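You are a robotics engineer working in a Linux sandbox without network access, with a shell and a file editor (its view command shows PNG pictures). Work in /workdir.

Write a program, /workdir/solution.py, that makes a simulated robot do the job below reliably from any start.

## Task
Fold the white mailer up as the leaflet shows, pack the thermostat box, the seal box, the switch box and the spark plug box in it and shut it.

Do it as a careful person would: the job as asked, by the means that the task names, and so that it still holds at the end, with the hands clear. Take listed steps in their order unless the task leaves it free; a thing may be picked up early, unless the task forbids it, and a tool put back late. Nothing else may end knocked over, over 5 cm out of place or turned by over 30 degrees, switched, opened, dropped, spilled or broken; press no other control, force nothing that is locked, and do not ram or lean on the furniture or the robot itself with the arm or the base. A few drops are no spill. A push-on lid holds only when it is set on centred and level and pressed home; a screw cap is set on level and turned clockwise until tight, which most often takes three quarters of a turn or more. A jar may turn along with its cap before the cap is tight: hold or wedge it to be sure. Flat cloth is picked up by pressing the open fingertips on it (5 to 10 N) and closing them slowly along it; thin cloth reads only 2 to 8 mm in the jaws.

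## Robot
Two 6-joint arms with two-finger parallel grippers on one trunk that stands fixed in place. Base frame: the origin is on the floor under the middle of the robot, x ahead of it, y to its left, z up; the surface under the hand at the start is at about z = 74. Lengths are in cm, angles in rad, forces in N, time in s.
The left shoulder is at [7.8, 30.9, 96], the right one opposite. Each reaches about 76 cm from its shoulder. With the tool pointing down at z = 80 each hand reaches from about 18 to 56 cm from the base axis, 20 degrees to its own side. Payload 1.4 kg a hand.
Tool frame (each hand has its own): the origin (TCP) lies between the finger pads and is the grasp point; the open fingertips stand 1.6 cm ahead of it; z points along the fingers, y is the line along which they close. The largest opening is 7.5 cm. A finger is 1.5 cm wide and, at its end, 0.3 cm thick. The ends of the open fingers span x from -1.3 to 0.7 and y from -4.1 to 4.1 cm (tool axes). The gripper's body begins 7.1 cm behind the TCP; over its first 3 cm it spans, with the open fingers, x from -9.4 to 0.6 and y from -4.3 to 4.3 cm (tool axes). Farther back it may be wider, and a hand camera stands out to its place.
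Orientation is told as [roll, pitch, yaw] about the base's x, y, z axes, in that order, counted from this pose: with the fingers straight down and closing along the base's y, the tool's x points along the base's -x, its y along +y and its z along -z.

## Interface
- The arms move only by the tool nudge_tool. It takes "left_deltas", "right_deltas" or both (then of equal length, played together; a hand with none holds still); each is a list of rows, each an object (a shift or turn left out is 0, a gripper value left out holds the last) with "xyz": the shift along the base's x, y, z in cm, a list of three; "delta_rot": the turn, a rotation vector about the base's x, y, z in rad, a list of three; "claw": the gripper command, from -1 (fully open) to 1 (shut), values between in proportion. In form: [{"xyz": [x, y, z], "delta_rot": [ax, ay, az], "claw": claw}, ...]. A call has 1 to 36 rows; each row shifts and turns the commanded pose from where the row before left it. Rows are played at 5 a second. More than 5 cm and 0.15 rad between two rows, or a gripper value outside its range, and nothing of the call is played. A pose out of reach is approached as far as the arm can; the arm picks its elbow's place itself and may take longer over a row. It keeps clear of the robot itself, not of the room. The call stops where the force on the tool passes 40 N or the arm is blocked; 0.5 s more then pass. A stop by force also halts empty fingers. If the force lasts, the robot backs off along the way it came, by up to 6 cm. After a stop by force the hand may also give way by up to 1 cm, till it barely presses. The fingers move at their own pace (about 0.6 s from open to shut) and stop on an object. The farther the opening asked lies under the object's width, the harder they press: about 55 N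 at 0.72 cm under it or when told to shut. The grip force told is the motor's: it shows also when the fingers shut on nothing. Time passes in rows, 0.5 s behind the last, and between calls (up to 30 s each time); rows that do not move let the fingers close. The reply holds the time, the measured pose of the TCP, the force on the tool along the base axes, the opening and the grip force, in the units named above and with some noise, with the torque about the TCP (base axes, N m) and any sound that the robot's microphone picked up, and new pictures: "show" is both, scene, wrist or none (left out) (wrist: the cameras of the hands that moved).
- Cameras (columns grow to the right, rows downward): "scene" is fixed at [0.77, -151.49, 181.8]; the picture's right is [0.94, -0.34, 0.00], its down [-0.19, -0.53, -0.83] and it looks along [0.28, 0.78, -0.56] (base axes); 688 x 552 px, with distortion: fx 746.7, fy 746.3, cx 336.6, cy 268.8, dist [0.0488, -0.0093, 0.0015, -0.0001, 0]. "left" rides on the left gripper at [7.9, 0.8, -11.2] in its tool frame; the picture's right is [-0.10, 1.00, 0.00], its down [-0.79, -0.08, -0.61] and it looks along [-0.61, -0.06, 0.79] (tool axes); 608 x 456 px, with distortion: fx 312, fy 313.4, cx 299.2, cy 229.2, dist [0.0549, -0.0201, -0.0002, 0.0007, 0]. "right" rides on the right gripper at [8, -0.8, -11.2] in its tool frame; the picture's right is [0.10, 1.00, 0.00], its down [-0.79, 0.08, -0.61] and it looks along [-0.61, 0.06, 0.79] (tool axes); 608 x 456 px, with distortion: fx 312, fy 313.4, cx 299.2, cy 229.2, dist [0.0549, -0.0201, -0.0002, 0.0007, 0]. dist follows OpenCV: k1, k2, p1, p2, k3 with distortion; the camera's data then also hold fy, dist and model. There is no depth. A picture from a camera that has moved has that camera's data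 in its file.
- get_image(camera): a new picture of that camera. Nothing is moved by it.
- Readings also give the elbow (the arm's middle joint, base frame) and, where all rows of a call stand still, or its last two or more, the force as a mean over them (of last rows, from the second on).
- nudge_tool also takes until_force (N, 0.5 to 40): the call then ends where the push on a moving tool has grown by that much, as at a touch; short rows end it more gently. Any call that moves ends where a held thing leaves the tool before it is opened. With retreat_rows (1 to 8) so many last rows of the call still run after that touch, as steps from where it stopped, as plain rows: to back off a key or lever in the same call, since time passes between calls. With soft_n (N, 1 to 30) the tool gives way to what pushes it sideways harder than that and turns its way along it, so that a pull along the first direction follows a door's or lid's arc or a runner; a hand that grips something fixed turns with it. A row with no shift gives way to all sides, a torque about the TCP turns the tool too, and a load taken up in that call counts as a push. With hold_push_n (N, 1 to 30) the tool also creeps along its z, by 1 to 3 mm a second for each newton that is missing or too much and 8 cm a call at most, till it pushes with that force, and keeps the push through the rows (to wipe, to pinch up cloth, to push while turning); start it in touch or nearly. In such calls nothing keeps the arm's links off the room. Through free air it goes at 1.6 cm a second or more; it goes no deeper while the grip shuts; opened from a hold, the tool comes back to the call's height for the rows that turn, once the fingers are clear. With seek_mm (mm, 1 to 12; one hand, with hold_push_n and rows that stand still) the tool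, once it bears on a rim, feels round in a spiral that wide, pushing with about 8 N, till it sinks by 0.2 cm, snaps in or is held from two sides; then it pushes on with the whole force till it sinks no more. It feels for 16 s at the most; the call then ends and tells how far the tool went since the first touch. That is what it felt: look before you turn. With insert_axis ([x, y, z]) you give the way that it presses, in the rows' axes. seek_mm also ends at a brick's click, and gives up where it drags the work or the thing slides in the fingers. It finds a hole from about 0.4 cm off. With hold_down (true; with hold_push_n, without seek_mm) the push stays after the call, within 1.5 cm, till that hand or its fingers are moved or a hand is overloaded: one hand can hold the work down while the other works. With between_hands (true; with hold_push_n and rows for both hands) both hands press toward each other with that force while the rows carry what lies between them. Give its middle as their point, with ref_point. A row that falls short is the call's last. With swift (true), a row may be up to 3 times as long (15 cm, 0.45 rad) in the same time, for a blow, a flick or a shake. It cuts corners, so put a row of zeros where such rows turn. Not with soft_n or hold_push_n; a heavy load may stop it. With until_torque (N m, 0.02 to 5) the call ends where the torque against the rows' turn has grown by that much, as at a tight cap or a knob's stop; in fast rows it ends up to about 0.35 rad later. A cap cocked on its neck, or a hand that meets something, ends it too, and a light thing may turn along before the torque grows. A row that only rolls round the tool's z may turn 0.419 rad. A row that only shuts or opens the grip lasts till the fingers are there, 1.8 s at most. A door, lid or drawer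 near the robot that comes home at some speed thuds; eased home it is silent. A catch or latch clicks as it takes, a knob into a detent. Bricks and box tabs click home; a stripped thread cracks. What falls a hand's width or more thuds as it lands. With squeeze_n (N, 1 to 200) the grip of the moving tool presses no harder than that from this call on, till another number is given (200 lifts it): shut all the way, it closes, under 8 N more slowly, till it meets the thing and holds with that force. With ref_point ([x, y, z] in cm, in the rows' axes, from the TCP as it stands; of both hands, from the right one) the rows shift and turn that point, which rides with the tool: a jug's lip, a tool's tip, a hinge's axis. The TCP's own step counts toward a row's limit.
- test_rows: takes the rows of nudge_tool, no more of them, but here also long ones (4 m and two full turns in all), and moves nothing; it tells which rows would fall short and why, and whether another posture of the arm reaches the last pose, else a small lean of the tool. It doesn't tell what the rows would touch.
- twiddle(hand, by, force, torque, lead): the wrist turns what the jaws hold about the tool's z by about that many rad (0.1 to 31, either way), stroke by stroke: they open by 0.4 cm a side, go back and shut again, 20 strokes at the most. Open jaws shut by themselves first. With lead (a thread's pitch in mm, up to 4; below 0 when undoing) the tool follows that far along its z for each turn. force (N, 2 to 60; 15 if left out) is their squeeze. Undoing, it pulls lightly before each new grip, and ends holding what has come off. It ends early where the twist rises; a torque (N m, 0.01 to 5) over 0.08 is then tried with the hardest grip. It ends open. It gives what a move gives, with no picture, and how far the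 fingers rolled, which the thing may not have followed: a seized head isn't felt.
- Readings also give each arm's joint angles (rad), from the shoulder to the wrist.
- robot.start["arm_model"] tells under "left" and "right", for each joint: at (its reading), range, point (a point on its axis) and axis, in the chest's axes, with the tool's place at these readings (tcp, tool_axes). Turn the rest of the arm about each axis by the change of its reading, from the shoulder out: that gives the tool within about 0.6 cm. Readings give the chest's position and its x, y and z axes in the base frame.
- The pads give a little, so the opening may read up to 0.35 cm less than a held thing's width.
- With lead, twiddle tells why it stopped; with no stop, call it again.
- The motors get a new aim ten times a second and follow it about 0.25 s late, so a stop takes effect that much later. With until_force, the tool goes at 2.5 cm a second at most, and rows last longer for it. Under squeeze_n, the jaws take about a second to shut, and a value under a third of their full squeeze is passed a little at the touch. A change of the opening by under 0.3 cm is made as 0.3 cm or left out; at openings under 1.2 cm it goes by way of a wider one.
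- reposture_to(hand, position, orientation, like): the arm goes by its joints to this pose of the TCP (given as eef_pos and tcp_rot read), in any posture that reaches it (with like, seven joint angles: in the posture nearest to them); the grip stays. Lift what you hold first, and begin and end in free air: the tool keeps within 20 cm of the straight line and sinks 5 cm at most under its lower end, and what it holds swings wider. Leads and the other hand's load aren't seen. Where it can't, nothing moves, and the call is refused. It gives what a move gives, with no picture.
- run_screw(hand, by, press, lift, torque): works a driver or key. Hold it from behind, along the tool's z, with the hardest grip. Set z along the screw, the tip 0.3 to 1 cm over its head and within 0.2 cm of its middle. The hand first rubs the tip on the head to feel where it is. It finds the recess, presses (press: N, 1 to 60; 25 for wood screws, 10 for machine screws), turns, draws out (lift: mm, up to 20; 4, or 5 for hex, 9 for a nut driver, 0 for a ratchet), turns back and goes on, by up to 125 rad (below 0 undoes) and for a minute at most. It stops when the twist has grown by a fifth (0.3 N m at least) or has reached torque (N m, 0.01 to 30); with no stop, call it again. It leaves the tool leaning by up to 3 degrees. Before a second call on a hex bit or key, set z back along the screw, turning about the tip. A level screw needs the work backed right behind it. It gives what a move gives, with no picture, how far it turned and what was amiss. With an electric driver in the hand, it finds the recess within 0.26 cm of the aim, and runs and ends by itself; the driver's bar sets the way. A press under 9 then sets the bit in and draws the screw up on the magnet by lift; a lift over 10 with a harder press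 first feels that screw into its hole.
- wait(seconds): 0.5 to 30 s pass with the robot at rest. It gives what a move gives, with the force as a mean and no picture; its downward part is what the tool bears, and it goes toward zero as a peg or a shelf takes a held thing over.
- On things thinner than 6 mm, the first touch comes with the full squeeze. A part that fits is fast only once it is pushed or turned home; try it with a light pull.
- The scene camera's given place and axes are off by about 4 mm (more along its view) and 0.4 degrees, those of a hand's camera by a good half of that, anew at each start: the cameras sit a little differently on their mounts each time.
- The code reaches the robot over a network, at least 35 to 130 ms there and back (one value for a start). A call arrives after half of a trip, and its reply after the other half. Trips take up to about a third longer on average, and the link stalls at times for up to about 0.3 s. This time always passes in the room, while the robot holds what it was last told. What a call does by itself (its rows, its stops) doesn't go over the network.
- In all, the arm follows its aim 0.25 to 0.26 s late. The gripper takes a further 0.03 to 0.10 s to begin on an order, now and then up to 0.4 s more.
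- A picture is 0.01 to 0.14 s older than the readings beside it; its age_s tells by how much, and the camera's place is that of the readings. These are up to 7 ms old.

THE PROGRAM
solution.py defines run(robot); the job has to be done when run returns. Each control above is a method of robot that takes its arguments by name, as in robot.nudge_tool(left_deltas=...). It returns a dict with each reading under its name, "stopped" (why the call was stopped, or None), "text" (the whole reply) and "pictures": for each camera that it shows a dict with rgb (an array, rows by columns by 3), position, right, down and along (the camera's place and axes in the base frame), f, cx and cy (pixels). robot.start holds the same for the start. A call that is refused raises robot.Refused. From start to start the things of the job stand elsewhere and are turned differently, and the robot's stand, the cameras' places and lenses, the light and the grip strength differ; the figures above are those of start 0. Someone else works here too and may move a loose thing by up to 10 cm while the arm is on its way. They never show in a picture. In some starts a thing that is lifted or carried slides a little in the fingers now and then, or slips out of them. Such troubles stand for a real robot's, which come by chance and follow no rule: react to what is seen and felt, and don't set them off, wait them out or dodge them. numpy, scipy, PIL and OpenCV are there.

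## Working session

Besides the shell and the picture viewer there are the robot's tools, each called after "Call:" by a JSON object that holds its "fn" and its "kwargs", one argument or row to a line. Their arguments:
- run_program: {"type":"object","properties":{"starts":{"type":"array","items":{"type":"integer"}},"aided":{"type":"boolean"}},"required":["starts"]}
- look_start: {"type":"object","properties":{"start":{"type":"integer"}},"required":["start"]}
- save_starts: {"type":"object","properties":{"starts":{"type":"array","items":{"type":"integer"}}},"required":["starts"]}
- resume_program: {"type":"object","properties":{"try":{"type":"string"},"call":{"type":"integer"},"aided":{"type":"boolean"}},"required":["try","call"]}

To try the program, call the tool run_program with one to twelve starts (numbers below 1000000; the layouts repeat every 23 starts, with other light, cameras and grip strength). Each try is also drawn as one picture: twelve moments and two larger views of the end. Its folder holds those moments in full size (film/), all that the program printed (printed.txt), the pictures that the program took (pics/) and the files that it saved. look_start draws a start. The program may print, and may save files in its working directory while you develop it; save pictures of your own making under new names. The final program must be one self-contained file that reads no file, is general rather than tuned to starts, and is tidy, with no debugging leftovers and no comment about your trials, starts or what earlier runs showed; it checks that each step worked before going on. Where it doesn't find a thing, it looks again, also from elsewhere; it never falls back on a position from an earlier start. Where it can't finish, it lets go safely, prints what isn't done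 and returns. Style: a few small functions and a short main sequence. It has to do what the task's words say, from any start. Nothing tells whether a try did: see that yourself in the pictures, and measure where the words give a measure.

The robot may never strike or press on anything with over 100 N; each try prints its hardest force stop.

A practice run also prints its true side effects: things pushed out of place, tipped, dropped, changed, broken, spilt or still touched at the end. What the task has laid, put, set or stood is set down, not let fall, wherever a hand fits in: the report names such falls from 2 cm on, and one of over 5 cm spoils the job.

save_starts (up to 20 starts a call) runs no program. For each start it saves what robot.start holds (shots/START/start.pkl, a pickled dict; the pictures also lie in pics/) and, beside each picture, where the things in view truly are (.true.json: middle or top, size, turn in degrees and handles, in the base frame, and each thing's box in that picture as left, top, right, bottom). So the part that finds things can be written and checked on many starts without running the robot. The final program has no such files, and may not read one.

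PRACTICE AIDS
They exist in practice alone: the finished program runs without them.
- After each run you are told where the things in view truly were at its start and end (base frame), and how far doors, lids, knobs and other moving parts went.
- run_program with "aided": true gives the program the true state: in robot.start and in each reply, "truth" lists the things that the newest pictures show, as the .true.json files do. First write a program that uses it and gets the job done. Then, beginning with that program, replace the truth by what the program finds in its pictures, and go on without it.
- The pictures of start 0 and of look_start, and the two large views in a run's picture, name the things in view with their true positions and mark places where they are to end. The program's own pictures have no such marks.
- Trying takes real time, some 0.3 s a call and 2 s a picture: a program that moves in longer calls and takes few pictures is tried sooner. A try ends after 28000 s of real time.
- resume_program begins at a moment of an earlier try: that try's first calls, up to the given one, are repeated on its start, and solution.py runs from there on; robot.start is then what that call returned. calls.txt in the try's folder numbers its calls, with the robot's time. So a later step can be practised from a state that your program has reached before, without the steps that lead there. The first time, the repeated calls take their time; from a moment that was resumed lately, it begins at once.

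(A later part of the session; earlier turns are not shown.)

Call:
{"fn": "run_program", "kwargs": {
  "starts": [9,0,14],
  "aided": true
}}

```text
start 9: the program ran to its end; ended at 459 s after 279 calls; force stops 0; side effects: none; picture: runs/051_start9/film.png
truly, at the start (base frame, cm): white mailer middle [39.4, -4.5, 74.1], turned -91.0 degrees; thermostat box middle [35.1, 28.5, 75.3], turned 165.0 degrees; white mailer inside top [39.8, -4.5, 74.3], turned -91.0 degrees; seal box middle [52.8, 32.2, 74.9], turned -61.0 degrees; switch box middle [40.7, -30.8, 75.3], turned 60.0 degrees; spark plug box middle [45.7, -41.7, 75.1], turned 151.0 degrees; white mailer right front ear middle [31.3, -15.0, 74.1], turned to -0.0 degrees (shut 90.0, open 0.0); white mailer front wall middle [31.4, -4.3, 74.1], turned to 0.0 degrees (shut 90.0, open 0.0); white mailer right outer wall middle [39.2, -16.2, 74.1], turned to -0.0 degrees (shut 90.0, open 0.0); white mailer right wall top middle [39.1, -19.4, 74.1], turned to -0.0 degrees (shut 90.0, open 0.0); white mailer right inner wall middle [39.0, -22.6, 74.1], turned to -0.0 degrees (shut 90.0, open 0.0); white mailer right back ear middle [47.1, -15.4, 74.1], turned to 0.0 degrees (shut 90.0, open 0.0); white mailer back wall middle [47.5, -4.7, 74.1], turned to -0.0 degrees (shut 90.0, open 0.0); white mailer left front ear middle [31.8, 6.5, 74.1], turned to -0.0 degrees (shut 90.0, open 0.0); white mailer left outer wall middle [39.7, 7.3, 74.1], turned to -0.0 degrees (shut 90.0, open 0.0); white mailer left wall top middle [39.8, 10.5, 74.1], turned to -0.0 degrees (shut 90.0, open 0.0)
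truly, at the end (base frame, cm): white mailer middle [43.5, -14.5, 74.1], turned -151.0 degrees; thermostat box middle [36.0, 51.5, 75.3], turned -146.0 degrees; seal box middle [36.0, 41.5, 74.9], turned 23.0 degrees; switch box middle [35.9, -52.0, 75.3], turned -36.0 degrees; spark plug box middle [47.4, -52.4, 75.1], turned 153.0 degrees; white mailer tuck flap middle [46.2, -19.3, 92.3], turned to 19.1 degrees (shut 90.0, open 0.0); white mailer right lid wing middle [37.9, -24.4, 85.0], turned to 0.2 degrees (shut 90.0, open 0.0); white mailer lid middle [46.4, -19.6, 84.9], turned to 0.4 degrees (shut 90.0, open 0.0); white mailer right back ear middle [37.6, -25.3, 76.8], turned to -31.3 degrees (shut 90.0, open 0.0); white mailer left lid wing middle [55.0, -14.8, 85.0], turned to 0.1 degrees (shut 90.0, open 0.0); white mailer back wall middle [46.2, -19.2, 77.1], turned to 86.0 degrees (shut 90.0, open 0.0); white mailer right outer wall middle [33.3, -20.2, 74.2], turned to 0.0 degrees (shut 90.0, open 0.0); white mailer right wall top middle [30.5, -21.8, 74.2], turned to 0.0 degrees (shut 90.0, open 0.0); white mailer right inner wall middle [27.7, -23.4, 74.2], turned to -0.1 degrees (shut 90.0, open 0.0); white mailer left back ear middle [55.8, -15.1, 76.8], turned to -31.3 degrees (shut 90.0, open 0.0); white mailer right front ear middle [30.4, -12.9, 74.9], turned to 0.1 degrees (shut 90.0, open 0.0)
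truly, parts that move: white mailer right front ear turns from 90 (shut) to 0 (open) degrees: -0 at the start, -0 to 0.1 on the way, 0.1 at the end; white mailer front wall turns from 90 (shut) to 0 (open) degrees: 0 at the start, 0 to 44.3 on the way, 16 at the end; white mailer right outer wall turns from 90 (shut) to 0 (open) degrees: -0 at the start, -0 to 0.3 on the way, 0 at the end; white mailer right wall top turns from 90 (shut) to 0 (open) degrees: -0 at the start, -0 to 0.2 on the way, 0 at the end; white mailer right inner wall turns from 90 (shut) to 0 (open) degrees: -0 at the start, -0.1 to -0 on the way, -0.1 at the end; white mailer right back ear turns from 90 (shut) to 0 (open) degrees: 0 at the start, -60.5 to 0.1 on the way, -31.3 at the end; white mailer back wall turns from 90 (shut) to 0 (open) degrees: -0 at the start, -0 to 155.5 on the way, 86 at the end; white mailer left front ear turns from 90 (shut) to 0 (open) degrees: -0 at the start, -0 to 0.1 on the way, 0.1 at the end

start 0: the program ran to its end; ended at 323 s after 188 calls; force stops 0; side effects: none; picture: runs/051_start0/film.png
truly, at the start (base frame, cm): white mailer middle [48.7, -4.3, 74.1], turned 39.0 degrees; thermostat box middle [61.3, 17.5, 75.3], turned 8.0 degrees; white mailer inside top [48.4, -4.0, 74.3], turned 39.0 degrees; seal box middle [56.7, 28.8, 74.9], turned -98.0 degrees; switch box middle [51.9, -43.5, 75.3], turned -19.0 degrees; spark plug box middle [41.0, -53.7, 75.1], turned -59.0 degrees; white mailer left inner wall middle [34.6, -15.8, 74.1], turned to -0.0 degrees (shut 90.0, open 0.0); white mailer left wall top middle [37.1, -13.8, 74.1], turned to -0.0 degrees (shut 90.0, open 0.0); white mailer left outer wall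 middle [39.6, -11.8, 74.1], turned to -0.0 degrees (shut 90.0, open 0.0); white mailer left front ear middle [45.4, -17.2, 74.1], turned to -0.0 degrees (shut 90.0, open 0.0); white mailer left back ear middle [35.4, -5.0, 74.1], turned to 0.0 degrees (shut 90.0, open 0.0); white mailer left lid wing middle [31.0, 1.8, 74.1], turned to 0.0 degrees (shut 90.0, open 0.0); white mailer front wall middle [53.7, -10.5, 74.1], turned to 0.0 degrees (shut 90.0, open 0.0); white mailer back wall middle [43.6, 1.9, 74.1], turned to -0.0 degrees (shut 90.0, open 0.0); white mailer tuck flap middle [33.8, 13.8, 74.1], turned to -0.0 degrees (shut 90.0, open 0.0); white mailer lid middle [38.6, 8.0, 74.1], turned to -0.0 degrees (shut 90.0, open 0.0)
truly, at the end (base frame, cm): white mailer middle [39.7, 3.2, 74.1], turned 6.0 degrees; thermostat box middle [36.1, 51.9, 75.3], turned 35.0 degrees; white mailer inside top [39.6, 3.6, 74.3], turned 6.0 degrees; seal box middle [56.7, 28.8, 74.9], turned -98.0 degrees; switch box middle [51.9, -43.5, 75.3], turned -19.0 degrees; spark plug box middle [41.0, -53.7, 75.1], turned -59.0 degrees; white mailer tuck flap middle [39.0, 10.3, 92.3], turned to 15.5 degrees (shut 90.0, open 0.0); white mailer lid middle [39.0, 9.9, 84.8], turned to -0.5 degrees (shut 90.0, open 0.0); white mailer left lid wing middle [29.3, 8.9, 84.9], turned to 0.3 degrees (shut 90.0, open 0.0); white mailer right lid wing middle [48.8, 10.8, 84.9], turned to 0.3 degrees (shut 90.0, open 0.0); white mailer back wall middle [39.1, 8.7, 77.0], turned to 81.9 degrees (shut 90.0, open 0.0); white mailer left back ear middle [28.5, 8.3, 76.8], turned to -17.0 degrees (shut 90.0, open 0.0); white mailer left front ear middle [29.6, -3.6, 76.9], turned to -11.6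 degrees (shut 90.0, open 0.0); white mailer right back ear middle [49.7, 10.4, 76.8], turned to -17.0 degrees (shut 90.0, open 0.0); white mailer front wall middle [40.2, -2.1, 77.0], turned to 86.3 degrees (shut 90.0, open 0.0); white mailer left outer wall middle [28.0, 2.0, 74.2], turned to 0.0 degrees (shut 90.0, open 0.0)
truly, parts that move: white mailer left inner wall turns from 90 (shut) to 0 (open) degrees: -0 at the start, -0 to -0 on the way, -0 at the end; white mailer left wall top turns from 90 (shut) to 0 (open) degrees: -0 at the start, -0 to -0 on the way, -0 at the end; white mailer left outer wall turns from 90 (shut) to 0 (open) degrees: -0 at the start, -0 to 0.2 on the way, 0 at the end; white mailer left front ear turns from 90 (shut) to 0 (open) degrees: -0 at the start, -27.6 to 0.1 on the way, -11.6 at the end; white mailer left back ear turns from 90 (shut) to 0 (open) degrees: 0 at the start, -36.4 to 0.1 on the way, -17 at the end; white mailer left lid wing turns from 90 (shut) to 0 (open) degrees: 0 at the start, 0 to 0.3 on the way, 0.3 at the end; white mailer front wall turns from 90 (shut) to 0 (open) degrees: 0 at the start, 0 to 146.3 on the way, 86.3 at the end; white mailer back wall turns from 90 (shut) to 0 (open) degrees: -0 at the start, -0 to 149 on the way, 81.9 at the end

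start 14: the program ran to its end; ended at 124 s after 94 calls; force stops 0; side effects: none; picture: runs/051_start14/film.png
truly, at the start (base frame, cm): white mailer middle [49.8, 8.1, 74.1], turned 179.0 degrees; thermostat box middle [64.9, 26.3, 75.3], turned -122.0 degrees; white mailer inside top [49.8, 7.7, 74.3], turned 179.0 degrees; seal box middle [46.7, 40.5, 74.9], turned 47.0 degrees; switch box middle [53.3, -39.1, 75.3], turned -143.0 degrees; spark plug box middle [57.4, -27.2, 75.1], turned -175.0 degrees; white mailer right inner wall middle [31.6, 8.6, 74.1], turned to -0.0 degrees (shut 90.0, open 0.0); white mailer right wall top middle [34.8, 8.5, 74.1], turned to -0.0 degrees (shut 90.0, open 0.0); white mailer right front ear middle [39.2, 16.3, 74.1], turned to -0.0 degrees (shut 90.0, open 0.0); white mailer right outer wall middle [38.0, 8.4, 74.1], turned to -0.0 degrees (shut 90.0, open 0.0); white mailer right back ear middle [38.8, 0.5, 74.1], turned to 0.0 degrees (shut 90.0, open 0.0); white mailer front wall middle [50.0, 16.1, 74.1], turned to 0.0 degrees (shut 90.0, open 0.0); white mailer right lid wing middle [39.6, -7.6, 74.1], turned to 0.0 degrees (shut 90.0, open 0.0); white mailer back wall middle [49.6, 0.0, 74.1], turned to -0.0 degrees (shut 90.0, open 0.0); white mailer lid middle [49.4, -7.8, 74.1], turned to -0.0 degrees (shut 90.0, open 0.0); white mailer left front ear middle [60.7, 15.8, 74.1], turned to -0.0 degrees (shut 90.0, open 0.0)
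truly, at the end (base frame, cm): white mailer middle [40.2, -2.4, 74.2], turned 179.0 degrees; thermostat box middle [64.9, 26.3, 75.3], turned -122.0 degrees; white mailer inside top [40.2, -2.8, 74.3], turned 179.0 degrees; seal box middle [46.7, 40.5, 74.9], turned 47.0 degrees; switch box middle [53.3, -39.1, 75.3], turned -143.0 degrees; spark plug box middle [57.4, -27.2, 75.1], turned -175.0 degrees; white mailer right lid wing middle [30.1, -18.1, 74.2], turned to 0.1 degrees (shut 90.0, open 0.0); white mailer tuck flap middle [39.7, -25.8, 74.2], turned to 0.0 degrees (shut 90.0, open 0.0); white mailer lid middle [39.9, -18.3, 74.1], turned to 0.0 degrees (shut 90.0, open 0.0); white mailer right back ear middle [29.3, -10.0, 74.2], turned to 0.1 degrees (shut 90.0, open 0.0); white mailer back wall middle [40.1, -10.4, 74.2], turned to -0.0 degrees (shut 90.0, open 0.0); white mailer right front ear middle [29.7, 5.8, 74.2], turned to 0.1 degrees (shut 90.0, open 0.0); white mailer left lid wing middle [49.7, -18.5, 74.2], turned to 0.1 degrees (shut 90.0, open 0.0); white mailer front wall middle [40.4, 5.6, 74.2], turned to 0.0 degrees (shut 90.0, open 0.0); white mailer right outer wall middle [28.5, -2.1, 74.1], turned to -0.1 degrees (shut 90.0, open 0.0); white mailer left back ear middle [50.8, -10.5, 74.2], turned to 0.1 degrees (shut 90.0, open 0.0)
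truly, parts that move: white mailer right inner wall turns from 90 (shut) to 0 (open) degrees: -0 at the start, -0 to -0 on the way, -0 at the end; white mailer right wall top turns from 90 (shut) to 0 (open) degrees: -0 at the start, -0 to -0 on the way, -0 at the end; white mailer right front ear turns from 90 (shut) to 0 (open) degrees: -0 at the start, -0 to 0.1 on the way, 0.1 at the end; white mailer right outer wall turns from 90 (shut) to 0 (open) degrees: -0 at the start, -0.1 to -0 on the way, -0.1 at the end; white mailer right back ear turns from 90 (shut) to 0 (open) degrees: 0 at the start, 0 to 0.1 on the way, 0.1 at the end; white mailer front wall turns from 90 (shut) to 0 (open) degrees: 0 at the start, 0 to 0 on the way, 0 at the end; white mailer right lid wing turns from 90 (shut) to 0 (open) degrees: 0 at the start, 0 to 0.1 on the way, 0.1 at the end; white mailer back wall turns from 90 (shut) to 0 (open) degrees: -0 at the start, -0 to -0 on the way, -0 at the end
Stopped: a pose is out of reach. Not done: fold the back wall, fold the front wall, fold the first side, turn to the other side, fold the second side, pack the thermostat box, pack the switch box, pack the seal box, pack the spark plug box, fold the left wing, fold the right wing, fold the tuck flap, shut the lid
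```

```bash
cd /workdir && wc -l src/* dev.py && cat build && cat src/1_base.py src/2_arms.py
```

```text
  164 src/1_base.py
  289 src/2_arms.py
  304 src/3_see.py
  227 src/4_room.py
  267 src/5_fold.py
  149 src/6_pack.py
   59 src/7_main.py
  124 dev.py
 1583 total
#!/bin/bash
# ./build            -> prog.py only;  ./build final -> solution.py;  [CK=...] [STOP=name] ./build dev -> solution.py with dev wrapper
python3 - <<'PY'
import glob
open('prog.py','w').write('\n\n\n'.join(open(f).read().strip('\n') for f in sorted(glob.glob('src/[1-9]*.py')))+'\n')
PY
python3 -m py_compile prog.py || exit 1
[ "$1" = final ] && cp prog.py solution.py
if [ "$1" = dev ]; then cat prog.py dev.py $EXTRA > solution.py; echo "STOP='$STOP'" >> solution.py
python3 - <<'PY'
import os,pickle,base64,zlib
cks=os.environ.get('CK','').split()
if cks:
    ck=pickle.load(open(cks[0],'rb'));print('call',ck['n'])
    open('solution.py','a').write("RESUME='%s'\n"%base64.b64encode(zlib.compress(pickle.dumps(ck))).decode())
PY
python3 -m py_compile solution.py; fi
"""Fold the white mailer, pack the four boxes in it and shut it.

The hand cameras follow the mailer's outline, which also tells the errors of both arms.
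Each wall is folded well past upright, since the card springs back, while the other hand
holds the work. Lengths are in cm, forces in N, and angles in degrees except at the joints.
"""
import itertools
import re

import cv2
import numpy as np
from scipy.linalg import block_diag
from scipy.spatial.transform import Rotation

D = np.pi / 180
TABLE = 74.0


class Stuck(Exception):
    """A step could not be carried through."""


# ---------------------------------------------------------------- geometry

def V(*values):
    return np.array(values, float)


def rotation(vector):
    return cv2.Rodrigues(np.asarray(vector, float))[0]


def rotvec(R):
    return Rotation.from_matrix(R).as_rotvec()


def Rx(angle):
    return rotation([angle * D, 0, 0])


def Ry(angle):
    return rotation([0, angle * D, 0])


def Rz(angle):
    return rotation([0, 0, angle * D])


def frame(p=(0, 0, 0), R=np.eye(3)):
    T = np.eye(4)
    T[:3, :3], T[:3, 3] = R, p
    return T


def inv(T):
    return frame(-T[:3, :3].T @ T[:3, 3], T[:3, :3].T)


def tf(T, points):
    return np.asarray(points, float) @ T[:3, :3].T + T[:3, 3]


def planar(x, y, yaw):
    return frame([x, y, TABLE], Rz(yaw))


def about(p, R):
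    """The turn R about the point p."""
    return frame(p, R) @ frame(-V(*p))


def between(A, B, share):
    turn = rotation(share * rotvec(B[:3, :3] @ A[:3, :3].T))
    return frame(A[:3, 3] * (1 - share) + B[:3, 3] * share, turn @ A[:3, :3])


def gap(A, B):
    """Distance and angle (rad) between two poses."""
    return np.linalg.norm(A[:3, 3] - B[:3, 3]), np.linalg.norm(rotvec(B[:3, :3] @ A[:3, :3].T))


def polar(angle, radius):
    return V(radius * np.cos(angle * D), 0, radius * np.sin(angle * D))


def wrap(angle):
    return (angle + 180) % 360 - 180


def handedness(T):
    return np.sign(np.linalg.det(T))


WORLD = np.eye(4)
FLOOR = planar(0, 0, 0)
MIRROR = np.diag([-1., 1, 1, 1])
DOWN = np.diag([-1., 1, -1])


def aim(heading, lean, spin=0):
    """Tool axes for fingers that lean from straight down towards a heading."""
    return Rz(heading) @ Ry(-lean) @ Rz(spin) @ DOWN


# ---------------------------------------------------------------- the mailer's shape

def symmetric(half):
    return half + [(-x, y) for x, y in half[::-1]]


def blank():
    """Panels of the flat blank: parent, a point of the crease, heading from it, outline.

    The origin is the middle of the bottom and y points to the lid. Of the paired panels,
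    those on the +x side begin with '+'.
    """
    panels = {
        'bottom': (None, (0, 0), 0, symmetric([(8.83, -5.15), (8.83, 5.15)])),
        'front': ('bottom', (0, -5.15), -90, symmetric([(8.49, -10.85), (8.49, -5.15)])),
        'back': ('bottom', (0, 5.15), 90, symmetric([(8.49, 5.15), (8.49, 10.95)])),
        'lid': ('back', (0, 10.95), 90, symmetric([(7.72, 10.95), (7.72, 20.91)])),
        'tuck': ('lid', (0, 20.91), 90, symmetric(
            [(7.35, 20.91), (7.35, 23.8), (7.04, 24.95), (6.2, 25.8), (5.03, 26.1)]))}
    ear = [(8.49, 5.4), (12.9, 5.4), (13.3, 5.85), (13.3, 9.13), (10.85, 10.55), (8.49, 10.72)]
    wing = [(7.72, 11.2), (8.9, 11.42), (10, 12.03), (11.1, 13.1), (12.7, 15.42), (12.7, 18.5),
            (7.72, 20.15)]
    for side, sign in (('+', 1), ('-', -1)):
        for name, parent, outline in (
                ('front ear', 'front', [(x, -y) for x, y in ear]),
                ('back ear', 'back', ear),
                ('outer', 'bottom', [(8.83, -5.24), (14.64, -5.24), (14.64, 5.24), (8.83, 5.24)]),
                ('top', side + 'outer', [(14.64, -4.8), (15.32, -4.8), (15.32, 4.8), (14.64, 4.8)]),
                ('inner', side + 'top', [(15.32, -4.8), (20.95, -4.55), (20.95, 4.55), (15.32, 4.8)]),
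                ('wing', 'lid', wing)):
            outline = [(sign * x, y) for x, y in outline]
            panels[side + name] = (parent, (outline[0][0], 0), 90 - 90 * sign, outline)
    return panels


PANELS = blank()
FLAPS = list(PANELS)[1:]
THICK = 0.3
HINGES = {name: frame([*p, THICK / 2], Rz(heading)) for name, (_, p, heading, _) in PANELS.items()}


def folded(angles):
    """For each panel, where its points in the flat blank go at these crease angles."""
    places = {'bottom': WORLD}
    for name in FLAPS:
        fold = HINGES[name] @ frame(R=Ry(-angles.get(name, 0))) @ inv(HINGES[name])
        places[name] = places[PANELS[name][0]] @ fold
    return places


def crease(name, places):
    """Frame on a crease: x runs out along the unfolded flap, z the way it folds."""
    return places[PANELS[name][0]] @ HINGES[name]


def carried_by(name):
    """A flap and all panels that turn with it."""
    return [name] + [n for child in FLAPS if PANELS[child][0] == name for n in carried_by(child)]


# ---------------------------------------------------------------- the arms

JOINTS = [0, 1, 3, 4, 5, 6]
STIFFNESS = 100 * V(80, 80, 80, 10, 10, 10)  # N cm / rad
TIP = V(0.15, 0, 1.6)
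OPEN = 7.5


def camera_frame(picture):
    axes = np.array([picture['right'], picture['down'], picture['along']]).T
    return frame(picture['position'], Rotation.from_matrix(axes).as_matrix())


class Arm:
    """Kinematics of one arm, with its errors, its softness and its friction."""

    def __init__(self, start, name):
        model = start['arm_model'][name]
        chest = frame(start['chest position'], np.array(start['chest axes']).T)
        self.name = name
        self.own = FLOOR @ np.diag([1, 1 if name == 'right' else -1, 1, 1])  # the arm is at -y
        self.at = np.array(model['at'])[JOINTS]
        self.low, self.high = np.array(model['range'])[JOINTS].T
        self.points = tf(chest, np.array(model['point'])[JOINTS])
        self.axes = np.array(model['axis'])[JOINTS] @ chest[:3, :3].T
        self.axes /= np.linalg.norm(self.axes, axis=1)[:, None]
        tool = Rotation.from_matrix(chest[:3, :3] @ np.array(model['tool_axes']).T).as_matrix()
        self.tool = frame(tf(chest, model['tcp']), tool)
        self.mount = inv(self.tool) @ camera_frame(start['pictures'][name])
        self.errors = np.zeros((4, 6))  # joint offsets, sag, backlash, camera mount
        self.friction = np.array([[-7, -26, -15, -18, -13, -13], [5, 19, 16, 10, 12, 11]]) / 1000
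        self.q = self.goal = self.ordered = self.at  # joints as read, as wanted and as commanded
        self.backlash = self.running = self.travelled = self.bias = self.wrench = np.zeros(6)
        self.command, self.claw, self.load = self.tool, -1.0, 0.0
        self.opening, self.in_step = OPEN, True

    def chain(self, q):
        """Tool pose, and a point and the axis of each joint."""
        R, t, points, axes = np.eye(3), np.zeros(3), [], []
        for point, axis, angle in zip(self.points, self.axes, q - self.at):
            points.append(R @ point + t)
            axes.append(R @ axis)
            turn = rotation(axis * angle)
            t, R = t + R @ (point - turn @ point), R @ turn
        return frame(t, R) @ self.tool, np.array(points), np.array(axes)

    def error_terms(self, q):
        """What a unit of offset, of sag and of backlash adds to each joint angle."""
        T, P, A = self.chain(q)
        centres = np.array([(P[1] + P[2]) / 2, (P[2] + P[3]) / 2, *P[3:], tf(T, [-4, 0, -9])])
        masses = V(1.2, 0.9, 0.35, 0.4, 0.4, 0.6) * (V(2, 3, 3, 4, 5, 6) > np.arange(6)[:, None])
        levers = (masses @ centres - masses.sum(1)[:, None] * P) / 100
        torques = 9.81 * (A[:, 1] * levers[:, 0] - A[:, 0] * levers[:, 1])
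        return np.array([np.ones(6), torques, self.backlash]) / 1000

    def tip(self, q):
        """True pose of the point between the fingertips."""
        return self.chain(q + (self.errors[:3] * self.error_terms(q)).sum(0))[0] @ frame(TIP)

    def jacobian(self, q):
        T, points, axes = self.chain(q)
        return np.vstack([np.cross(axes, tf(T, TIP) - points).T, axes.T])

    def compliance(self):
        J = self.jacobian(self.q)[:3]
        return (J / STIFFNESS) @ J.T

    def ik(self, T, q, rounds=60):
        """Joint angles near q that bring the fingertips to T, or None."""
        weights = V(0.05, 0.05, 0.05, 1, 1, 1)
        for _ in range(rounds):
            now = self.tip(q)
            error = np.r_[T[:3, 3] - now[:3, 3], rotvec(T[:3, :3] @ now[:3, :3].T)] * weights
            if np.abs(error).max() < 2e-4:
                break
            J = self.jacobian(q) * weights[:, None]
            step = J.T @ np.linalg.solve(J @ J.T + 2e-4 * np.eye(6), error)
            q = np.clip(q + step * min(1, 0.4 / np.abs(step).max()), self.low + 0.04, self.high - 0.04)
        return q if np.abs(error).max() < 3e-3 else None

    def solve(self, T):
        bearing = -self.bearing(T[:3, 3]) * D
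        for seed in [self.goal] + [V(bearing, 0.5, 1.4, 1, 1.57, roll) for roll in (0, -1.6, 1.6)]:
            q = self.ik(T, seed, 30)
            if q is not None:
                return q
        return None

    def bearing(self, p):
        return np.arctan2(p[1] - self.points[0, 1], p[0] - self.points[0, 0]) / D

    def read(self, reply):
        q = np.array(reply[self.name + '_joint angles'])[JOINTS]
        self.backlash = np.clip(self.backlash + (q - self.q) / 0.004, -1, 1)
        self.q, self.opening = q, reply[self.name + '_opening']

    def order(self, q, wrench):
        """The command that holds the soft joints at q against their friction and a load."""
        back, forth = self.friction
        lag = (forth + back + self.running * (forth - back)) / 2
        spring = self.jacobian(q).T @ wrench / STIFFNESS
        return np.clip(q + lag + spring + self.bias, self.low + 0.005, self.high - 0.005)

    def learn_friction(self):
        for j in np.flatnonzero((np.abs(self.travelled) > 0.004) & (np.abs(self.running) == 1)):
            way = int(self.running[j] > 0), j
            self.friction[way] += 0.6 * np.clip(self.ordered[j] - self.q[j] - self.friction[way], -0.01, 0.01)


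def claw(width):
    return float(np.clip(1 - 2 * width / OPEN, -1, 1))


class Step:
    """A pose of the fingertips and what they press with, in a frame that may be mirrored.

    finger (1 or -1) puts that one pad at p; ask is an opening to order in place of w;
    along is the direction in which the arm's own, adapted load acts.
    """

    def __init__(self, base, p, R, push=(0, 0, 0), w=None, finger=0, ask=None, rows=1,
                 twist=(0, 0, 0), along=(0, 0, 0)):
        hand, axes = handedness(base), base[:3, :3]
        pad = R @ V(0, finger * (w or 0) / 2, 0)
        self.T = base @ frame(p - pad, R) @ np.diag([1, hand, 1, 1])
        self.wrench = np.r_[axes @ push, hand * axes @ (np.cross(pad, push) + twist)]
        self.w, self.rows, self.along = w if ask is None else ask, rows, axes @ along


def lifted(step, dz):
    return Step(WORLD, step.T[:3, 3] + V(0, 0, dz), step.T[:3, :3], w=step.w)


def here(arm, **options):
    T = arm.tip(arm.goal)
    return Step(WORLD, T[:3, 3], T[:3, :3], **options)


class Bot:
    """Plays fingertip paths on the two arms."""

    def __init__(self, robot):
        self.robot = robot
        self.left, self.right = self.arms = [Arm(robot.start, name) for name in ('left', 'right')]
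        self.heard = ''
        self.carrying = False
        self.take(robot.start)

    def other(self, arm):
        return self.left if arm is self.right else self.right

    def take(self, reply):
        self.reply = reply
        self.heard += ' '.join(re.findall(r'heard:.*', reply['text']))
        for arm in self.arms:
            arm.read(reply)

    def travel(self, goals, speed=18):
        """Go through free air by the joints."""
        plans = {}
        for arm, step in goals.items():
            q = arm.solve(step.T)
            if q is None:
                raise Stuck('a pose is out of reach')
            self.regain(arm)
            rows = max(gap(arm.tip(arm.goal), step.T)[0] / speed / 0.2, np.abs(q - arm.goal).max() / 0.12)
            end = np.r_[q, step.wrench, arm.claw if step.w is None else claw(step.w)]
            plans[arm] = np.linspace(np.r_[arm.goal, arm.wrench, arm.claw], end, int(rows) + 3)
        self.play(plans)

    def regain(self, arm):
        """A stop leaves the commanded pose only roughly known: set it anew."""
        if not arm.in_step:
            self.take(self.robot.reposture_to(
                hand=arm.name, position=list(arm.command[:3, 3]), like=self.reply[arm.name + '_joint angles'],
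                orientation=list(Rotation.from_matrix(arm.command[:3, :3] @ DOWN).as_euler('xyz'))))
            arm.in_step = True

    def plan(self, arm, steps, speed):
        """Rows of joint angles, wrench and claw along straight lines."""
        T, q = arm.tip(arm.goal), arm.goal
        rows = [np.r_[q, arm.wrench, arm.claw]]
        for step in steps:
            distance, angle = gap(T, step.T)
            count = max(step.rows, int(np.ceil(max(distance, angle * 22) / (speed * 0.2))))
            first = rows[-1][6:]
            last = np.r_[step.wrench + np.r_[arm.load * step.along, 0, 0, 0],
                         first[-1] if step.w is None else claw(step.w)]
            for share in np.arange(1, count + 1) / count:
                q = arm.ik(between(T, step.T, share), q)
                if q is None:
                    raise Stuck('a pose is out of reach')
                rows.append(np.r_[q, first + (last - first) * share])
            T = step.T
        return np.array(rows)

    def both(self, moves, speed=3, **options):
        self.play({arm: self.plan(arm, steps, speed) for arm, steps in moves.items()}, **options)

    def move(self, arm, *steps, free=False, **options):
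        """free tells that nothing is touched, so what the arm lags is friction."""
        self.both({arm: steps}, **options)
        if free:
            arm.learn_friction()

    def firmly(self, moves, most=10, **options):
        """Move, and make up for what the arms gave way with up to so many newtons."""
        self.both(moves, **options)
        for arm in moves:
            bias = arm.bias + 0.8 * (arm.goal - arm.q)
            force = np.linalg.solve(arm.compliance(), arm.jacobian(arm.q)[:3] @ bias)
            arm.bias = bias * most / max(most, np.linalg.norm(force))

    def play(self, plans, rest=1, **options):
        count = max(len(plan) for plan in plans.values())
        orders = {}
        for arm, plan in plans.items():
            times = np.linspace(0, len(plan) - 1, count)
            plan = np.stack([np.interp(times, np.arange(len(plan)), column) for column in plan.T], 1)
            Q, rows = plan[:, :6], []
            for k in range(1, count):
                change = np.clip((Q[min(k + 1, count - 1)] - Q[k - 1]) / 0.0015, -1, 1)
                arm.running = np.clip(arm.running + change, -1, 1)
                rows.append((arm.order(Q[k], plan[k, 6:12]), plan[k, 12]))
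            orders[arm] = rows + rows[-1:] * rest
            arm.goal, arm.travelled, arm.wrench = Q[-1], Q[-1] - Q[max(0, count - 5)], plan[-1, 6:12]
            arm.ordered, arm.claw = rows[-1]
        self.send(orders, **options)

    def send(self, orders, **options):
        """Turn joint commands into calls of at most 36 rows."""
        done, count = 0, len(next(iter(orders.values())))
        while done < count:
            rows, sources = {arm: [] for arm in orders}, []
            while done < count:
                poses = {arm: arm.chain(order[done][0])[0] for arm, order in orders.items()}
                parts = 1 + int(max(np.max(V(*gap(arm.command, T)) / V(4.8, 0.145)) for arm, T in poses.items()))
                if len(sources) + parts > 36:
                    break
                for arm, T in poses.items():
                    rows[arm] += parts * [{
                        'xyz': list((T - arm.command)[:3, 3] / parts), 'claw': float(orders[arm][done][1]),
                        'delta_rot': list(rotvec(T[:3, :3] @ arm.command[:3, :3].T) / parts)}]
                    arm.command = T
                sources += parts * [done]
                done += 1
            self.take(self.robot.nudge_tool(**{arm.name + '_deltas': rows[arm] for arm in rows}, **options))
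            if self.reply['stopped'] or 'out of reach' in self.reply['text']:
                done = sources[self.stopped_row() - 1]
                for arm in self.arms:
                    orders.setdefault(arm, count * [(arm.ordered, arm.claw)])

    def stopped_row(self):
        """Take over the poses after a stop; only card slipping off the fingers is harmless."""
        why = self.reply['stopped'] or 'the arm fell short'
        for arm in self.arms:
            turn = Rotation.from_euler('xyz', self.reply[arm.name + '_tcp_rot']).as_matrix()
            arm.command, arm.in_step = frame(self.reply[arm.name + '_eef_pos'], turn @ DOWN), False
        if 'left the tool' in why and not self.carrying:
            return int(re.search(r'row (\d+)', why).group(1))
        for arm in self.arms:
            arm.goal = arm.ordered = arm.q
            arm.wrench = arm.bias = np.zeros(6)
        raise Stuck(why)

    def settle(self, arm):
        """Nudge the joints that friction has left short of their goal."""
        for _ in range(4):
            error = arm.goal - arm.q
            short = np.abs(error) > V(1.5, 1.5, 2.5, 5, 5, 10) / 1000
            if not short.any():
                return
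            arm.running = np.where(short, np.sign(error), 0)
            arm.ordered = arm.order(np.where(short, arm.goal, arm.q), arm.wrench)
            self.send({arm: 3 * [(arm.ordered, arm.claw)]})
            for j in np.flatnonzero(short):
                arm.friction[int(error[j] > 0), j] += 0.7 * np.clip(arm.goal[j] - arm.q[j], -0.01, 0.01)

    def grip(self, arm, width, squeeze=200):
        arm.claw = claw(width)
        self.send({arm: 2 * [(arm.ordered, arm.claw)]}, squeeze_n=squeeze)

    def wait(self, seconds):
        self.take(self.robot.wait(seconds=seconds))

    def view(self, arm):
        return View(arm, self.robot.get_image(camera=arm.name)['pictures'][arm.name])
```

```bash
cd /workdir && cat src/3_see.py
```

```text
# ---------------------------------------------------------------- seeing

def turning(axis, point):
    """How a unit turn moves [x, y, z, 1]."""
    K = np.cross(np.eye(3), axis)
    return np.c_[K, -K @ point]


def sliding(axis):
    return np.c_[np.zeros((3, 3)), axis]


def rim(faces, eye, spacing):
    """Points on the silhouette of convex faces, the outward normals there and each one's face."""
    points, normals, owners, cones = [], [], [], []
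    for k, face in enumerate(faces):
        ends = np.roll(face, -1, 0)
        inward = np.cross(face - eye, ends - eye)
        inward *= np.sign(inward[0] @ (face.mean(0) - eye)) / np.linalg.norm(inward, axis=1)[:, None]
        counts = np.rint(np.linalg.norm(ends - face, axis=1) / spacing).astype(int)
        shares = np.concatenate([(np.arange(n) + 0.5) / max(n, 1) for n in counts])[:, None]
        points.append(np.repeat(face, counts, 0) + shares * np.repeat(ends - face, counts, 0))
        normals.append(-np.repeat(inward, counts, 0))
        owners.append(np.full(len(shares), k))
        cones.append(inward)
    points, normals, owners = map(np.concatenate, (points, normals, owners))

    def covered(P):
        return np.any([((P - eye) @ cone.T > 0).all(1) for cone in cones], 0)

    keep = covered(points - 0.25 * normals) & ~covered(points + 0.25 * normals)
    return points[keep], normals[keep], owners[keep]


class View:
    """A hand camera's picture as two tints, counted from the table's, with the hands blanked out."""

    def __init__(self, arm, picture):
        self.arm, self.q, self.terms = arm, arm.q, arm.error_terms(arm.q)
        self.f = picture['f']
        self.lens = V(picture['f'], picture['fy']), V(picture['cx'], picture['cy']), picture['dist']
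        rgb = cv2.GaussianBlur(np.asarray(picture['rgb'], np.float32), (0, 0), 0.8)
        r, g, b = rgb.transpose(2, 0, 1)
        blue, green, light = (b - r) / (b + r + 10), (2 * g - r - b) / (2 * g + r + b + 20), rgb.max(2)
        height, width = light.shape
        gripper = np.percentile(light[-height // 15:, width // 3:-width // 3], 95)
        dark = (light < min(1.3 * gripper, 0.6 * np.median(light[:height // 2]))) & (np.hypot(blue, green) < 0.15)
        dark = cv2.morphologyEx(dark.astype(np.uint8), cv2.MORPH_OPEN, np.ones((5, 5)))
        hidden = cv2.dilate(dark, np.ones((7, 7))) > 0
        self.blue = np.where(hidden, np.nan, blue - np.percentile(blue[~hidden], 20)).astype(np.float32)
        self.green = green - np.median(green[~hidden])
        self.card = np.clip((self.blue - 0.02) / 0.13, -0.1, 1.3)
        self.stuff = np.clip((np.hypot(self.blue - 0.015, 1.3 * self.green) - 0.03) / 0.09, 0, 1)
        self.locate(arm.errors)

    def locate(self, errors, wobble=np.zeros(6)):
        """Place the camera; returns how each error would move what it sees."""
        T, points, axes = self.arm.chain(self.q + (errors[:3] * self.terms).sum(0))
        shift = (errors[3] + wobble) * V(0.1, 0.1, 0.1, 0.001, 0.001, 0.001)
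        self.pose = T @ self.arm.mount @ frame(shift[:3], rotation(shift[3:]))
        self.eye = self.pose[:3, 3]
        joints = np.array([turning(axis, point) for axis, point in zip(axes, points)])
        mount = [0.1 * sliding(axis) for axis in self.pose[:3, :3].T]
        mount += [0.001 * turning(axis, self.eye) for axis in self.pose[:3, :3].T]
        return -np.concatenate([*(self.terms[:, :, None, None] * joints), mount])

    def pixels(self, points):
        focal, centre, (k1, k2, p1, p2, _) = self.lens
        P = tf(inv(self.pose), points)
        x, y = np.moveaxis(np.clip(P[..., :2] / np.maximum(P[..., 2:], 1e-3), -1.5, 1.5), -1, 0)
        rr = x * x + y * y
        gain = 1 + k1 * rr + k2 * rr * rr
        u = centre[0] + focal[0] * (x * gain + 2 * p1 * x * y + p2 * (rr + 2 * x * x))
        v = centre[1] + focal[1] * (y * gain + 2 * p2 * x * y + p1 * (rr + 2 * y * y))
        return np.stack([u, v], -1).astype(np.float32)

    def sample(self, image, points):
        """The image's values at an array of rows of points; nan where they are not seen."""
        return cv2.remap(image, self.pixels(points), None, cv2.INTER_LINEAR,
                         borderMode=cv2.BORDER_CONSTANT, borderValue=np.nan)

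    def cover(self, faces):
        mask = np.zeros(self.card.shape, np.uint8)
        for face in faces:
            cv2.fillConvexPoly(mask, np.rint(self.pixels(face)).astype(np.int32), 1)
        return mask > 0

    def agreement(self, faces):
        """How much more card than table these faces cover, in square cm at 40 cm."""
        table = self.cover([V([x, y, TABLE], [x + 10, y, TABLE], [x + 10, y + 20, TABLE], [x, y + 20, TABLE])
                            for x in range(20, 80, 10) for y in range(-70, 70, 20)])
        return np.nansum(np.clip(2 * self.card[self.cover(faces) & table] - 1, -1, 1)) * (40 / self.f) ** 2

    def ground(self, pixel, height):
        """The point at a height over the table that a pixel shows."""
        focal, centre, distortion = self.lens
        x, y = cv2.undistortPoints(((pixel - centre) / focal)[None], np.eye(3), V(*distortion)).ravel()
        ray = self.pose[:3, :3] @ V(x, y, 1)
        return self.eye + ray * (TABLE + height - self.eye[2]) / min(ray[2], -1e-3)

    def outline(self, faces, spacing):
        """The part of a silhouette that stands against the table or the floor."""
        points, normals, owners = rim(faces, self.eye, spacing)
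        rays = points - self.eye
        behind = self.eye + rays * (TABLE - self.eye[2]) / np.minimum(rays[:, 2:], -1e-3)
        keep = (behind[:, 0] < 80) & (np.abs(behind[:, 1]) < 70)
        return points[keep], normals[keep], owners[keep]

    def search(self, image, shape, place, reach, step, turns, spacing):
        """The score and the place (x, y, yaw) at which a shape's outline best parts the image."""
        line = np.arange(-round(reach / step), round(reach / step) + 1) * step
        shifts = np.array([(x, y, 0) for x in line for y in line])
        best = 0.0, place
        for turn in turns:
            points, normals, _ = self.outline(shape(place + V(0, 0, turn), self.eye), spacing)
            if len(points):
                points, across = points + shifts[:, None], max(0.8 * step, 0.2) * normals
                contrast = self.sample(image, points - across) - self.sample(image, points + across)
                scores = np.nansum(contrast, 1) / (0.5 * np.isfinite(contrast).sum(1) + 0.5 * len(normals))
                scores *= 1 - 0.05 * np.linalg.norm(shifts, axis=1) / reach - 0.02 * abs(turn) / max(turns)
                k = scores.argmax()
                if scores[k] > best[0]:
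                    best = scores[k], place + shifts[k] + V(0, 0, turn)
        return best

    def edges(self, points, across, reach):
        """How many steps along across the card ends, whether it does, and whether that is in view."""
        steps = np.arange(-int(reach.max()) - 3, int(reach.max()) + 4)
        card = self.sample(self.card, points[:, None] + steps[:, None] * across[:, None])
        drop, steps = card[:, :-4] - card[:, 4:], steps[2:-2]
        seen = np.isfinite(drop[:, len(steps) // 2])
        drop, far = np.nan_to_num(drop), np.abs(steps) / reach[:, None]
        k = np.clip((drop * (1 - 0.4 * far ** 2) * (far <= 1)).argmax(1), 1, len(steps) - 2)
        before, peak, after = (drop[np.arange(len(k)), k + i] for i in (-1, 0, 1))
        fine = np.clip(0.5 * (after - before) / np.maximum(2 * peak - before - after, 1e-3), -1, 1)
        return steps[k] + fine, seen & (peak > 0.3) & (np.minimum(before, after) > 0), seen


class Mailer:
    """The mailer's place and crease angles, estimated together with the errors of both arms.

    The frame is mirrored as needed, so that the side being worked on is the +x side.
    """

    ERRORS = np.r_[np.zeros(6), 0, 0.7, 0.9, 4, 1.5, 0, np.full(6, -1.3), np.zeros(6)]
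    SPREAD = np.r_[15, 15, 15, 20, 20, 40, 0.01, 0.6, 0.7, 3, 2, 2, np.full(6, 1.2), 2, 2, 2, 4, 4, 4]
    WOBBLE = V(0.5, 0.5, 0.5, 1.5, 1.5, 1.5)
    PLACE, ANGLES = slice(48, 51), slice(51, -6)

    def __init__(self, arms):
        self.arms, self.mirror = arms, WORLD
        self.angle, self.doubt = dict.fromkeys(FLAPS, 0.0), dict.fromkeys(FLAPS, 0.2)
        self.cov = np.diag(np.r_[self.SPREAD, self.SPREAD, 100, 100, 100] ** 2)
        self.adopt(np.r_[self.ERRORS, self.ERRORS, 45, 0, 0])

    def adopt(self, state):
        self.state = state[:51]
        for arm, errors in zip(self.arms, state[:48].reshape(2, 4, 6)):
            arm.errors = errors

    @property
    def place(self):
        return self.state[self.PLACE]

    @property
    def pose(self):
        return planar(*self.place) @ self.mirror

    def crease(self, name):
        return self.pose @ crease(name, folded(self.angle))

    def face(self, direction):
        """Let the frame's +x point this way."""
        if self.pose[:3, 0] @ direction < 0:
            self.mirror, swap = self.mirror @ MIRROR, str.maketrans('+-', '-+')
            self.angle, self.doubt = ({name: table[name.translate(swap)] for name in FLAPS}
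                                      for table in (self.angle, self.doubt))

    def expect(self, angles, doubt=5):
        self.angle.update(angles)
        self.doubt.update(dict.fromkeys(angles, doubt))

    def touched(self, shift=0.5, place=None):
        """Allow for a push by so many cm, or towards a new place."""
        self.cov[self.PLACE, self.PLACE] += np.diag(V(shift, shift, 5 * shift) ** 2)
        if place is not None:
            self.state[self.PLACE] = place

    def faces(self, place, eye, angles=None):
        """Of each panel, the side that is turned to the eye."""
        pose, faces = planar(*place) @ self.mirror, []
        for name, T in folded(angles or self.angle).items():
            z = THICK * (tf(inv(pose @ T), eye)[2] > THICK / 2)
            faces.append(tf(pose @ T, [(x, y, z) for x, y in PANELS[name][3]]))
        return faces

    def motions(self, view, state):
        """Place the camera; returns how each unknown would move the panels in its view."""
        index = self.arms.index(view.arm)
        camera = view.locate(state[:48].reshape(2, 4, 6)[index], state[-6:])
        pose = planar(*state[self.PLACE]) @ self.mirror
        places = folded(dict(zip(FLAPS, state[self.ANGLES])))
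        creases = [pose @ crease(name, places) for name in FLAPS]
        return np.concatenate([
            camera * (index == 0), camera * (index == 1),
            [sliding(V(1, 0, 0)), sliding(V(0, 1, 0)), turning(V(0, 0, D), pose[:3, 3])],
            [turning(np.cross(C[:3, 0], C[:3, 2]) * D, C[:3, 3]) for C in creases], camera[-6:]])

    def fit(self, view, place, cov):
        """Fit the outline, from this place on: the share of it that is found, the state and its covariance."""
        doubts = V(*(self.doubt[name] for name in FLAPS))
        prior = np.r_[self.state, [self.angle[name] for name in FLAPS], np.zeros(6)]
        known = np.linalg.inv(block_diag(cov, np.diag(np.r_[doubts, self.WOBBLE] ** 2)))
        moves = np.array([[panel in carried_by(name) for name in FLAPS] for panel in PANELS])
        state = prior.copy()
        state[self.PLACE] = place
        for radius in (14, 12, 10, 8, 6, 5, 4, 3, 3, 3):
            motions = self.motions(view, state)
            faces = self.faces(state[self.PLACE], view.eye, dict(zip(FLAPS, state[self.ANGLES])))
            points, normals, owners = view.outline(faces, 0.4)
            if len(points) < 40:
                return 0, None, None
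            unit = np.maximum(np.linalg.norm(points - view.eye, axis=1) / view.f, 0.07)[:, None]
            J = np.einsum('ni,kij,nj->nk', normals / unit, motions, np.c_[points, np.ones(len(points))])
            J[:, self.ANGLES] *= moves[owners]
            loose = np.linalg.norm(J[:, self.ANGLES] * doubts, axis=1)
            reach = np.minimum(radius + loose * (radius - 3) / 6, 40)
            offsets, found, seen = view.edges(points, normals * unit, reach)
            weighted = J.T * (found / (1 + (3 * offsets / reach) ** 2) / 2 ** 2)
            information = known + weighted @ J
            state = state + np.linalg.solve(information, weighted @ offsets - known @ (state - prior))
        share = (found & (np.abs(offsets) < 2)).sum() / (seen.sum() + 20)
        return share, state, np.linalg.inv(information)

    def update(self, view):
        """Correct the estimate by a view; looks farther round if the mailer is not where it was."""
        share, state, cov = self.fit(view, self.place, self.cov)
        if share < 0.6:
            view.locate(view.arm.errors)
            lost = self.cov[48, 48] > 20 ** 2
            reach, turns = (26, range(-180, 181, 10)) if lost else (12, range(-30, 31, 6))
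            place = view.search(view.card, self.faces, self.place, reach, 2, turns, 1.2)[1]
            place = view.search(view.card, self.faces, place, 2, 0.7, range(-8, 9, 2), 1.0)[1]
            far = self.fit(view, place, self.cov + np.diag(np.r_[np.zeros(48), 1e3, 1e3, 1e5]))
            if far[0] > max(share + 0.12, 0.5):
                share, state, cov = far
        if share < 0.4:
            return False
        self.adopt(state)
        self.cov = cov[:51, :51]
        self.angle = dict(zip(FLAPS, state[self.ANGLES]))
        return True

    def judge(self, views, flap):
        """Give up the expected angle of a flap if another one agrees clearly better with the views."""
        def score(angle):
            return sum(view.agreement(self.faces(self.place, view.eye, self.angle | {flap: angle})) for view in views)

        scores = {angle: score(angle) for angle in range(-30, 121, 10)}
        best = max(scores, key=scores.get)
        if scores[best] > score(self.angle[flap]) + 6:
            self.expect({flap: best}, 8)

    def see(self, views, flaps=()):
        for flap in flaps:
            self.judge(views, flap)
        return any([self.update(view) for view in views])


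class Box:
    """One of the things to pack: length, width and height, its tint, and its place (x, y, yaw)."""

    def __init__(self, name, size, tinted, spot, lean=38):
        self.name, self.size, self.tinted, self.spot, self.lean = name, V(*size), tinted, spot, lean
        self.radius, self.place = np.hypot(*size[:2]) / 2, V(0, 0, 0)

    def faces(self, place, eye=None):
        corners = [(x, y, z) for x in (-0.5, 0.5) for y in (-0.5, 0.5) for z in (0, 1)]
        corners = tf(planar(*place), corners * self.size)
        sides = (0, 1, 3, 2), (4, 5, 7, 6), (0, 1, 5, 4), (2, 3, 7, 6), (1, 3, 7, 5)
        return [corners[list(side)] for side in sides]

    def patches(self, view, height):
        """Middles of the patches of this box's tint, at a height over the table."""
        mask = cv2.morphologyEx(self.tinted(view.blue, view.green).astype(np.uint8), cv2.MORPH_CLOSE, np.ones((9, 9)))
        _, _, stats, middles = cv2.connectedComponentsWithStats(mask)
        return [view.ground(middle, height) for middle, area in zip(middles[1:], stats[1:, 4]) if area > 60]

    def find(self, views):
        """Take the place on the table where the box's outline fits best, if it fits anywhere."""
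        best = 0.62, None
        for view in views:
            view.locate(view.arm.errors)
            for x, y, _ in self.patches(view, 0.7 * self.size[2]):
                if 15 < x < 78 and abs(y) < 70:
                    _, place = view.search(view.stuff, self.faces, V(x, y, 0), 2.5, 0.5, range(-90, 91, 10), 0.6)
                    found = view.search(view.stuff, self.faces, place, 0.6, 0.12, range(-8, 9, 2), 0.3)
                    best = max(best, found, key=lambda pair: pair[0])
        if best[1] is None:
            return False
        self.place = best[1] + V(0, 0, 180 * round((self.place[2] - best[1][2]) / 180))
        return True
```

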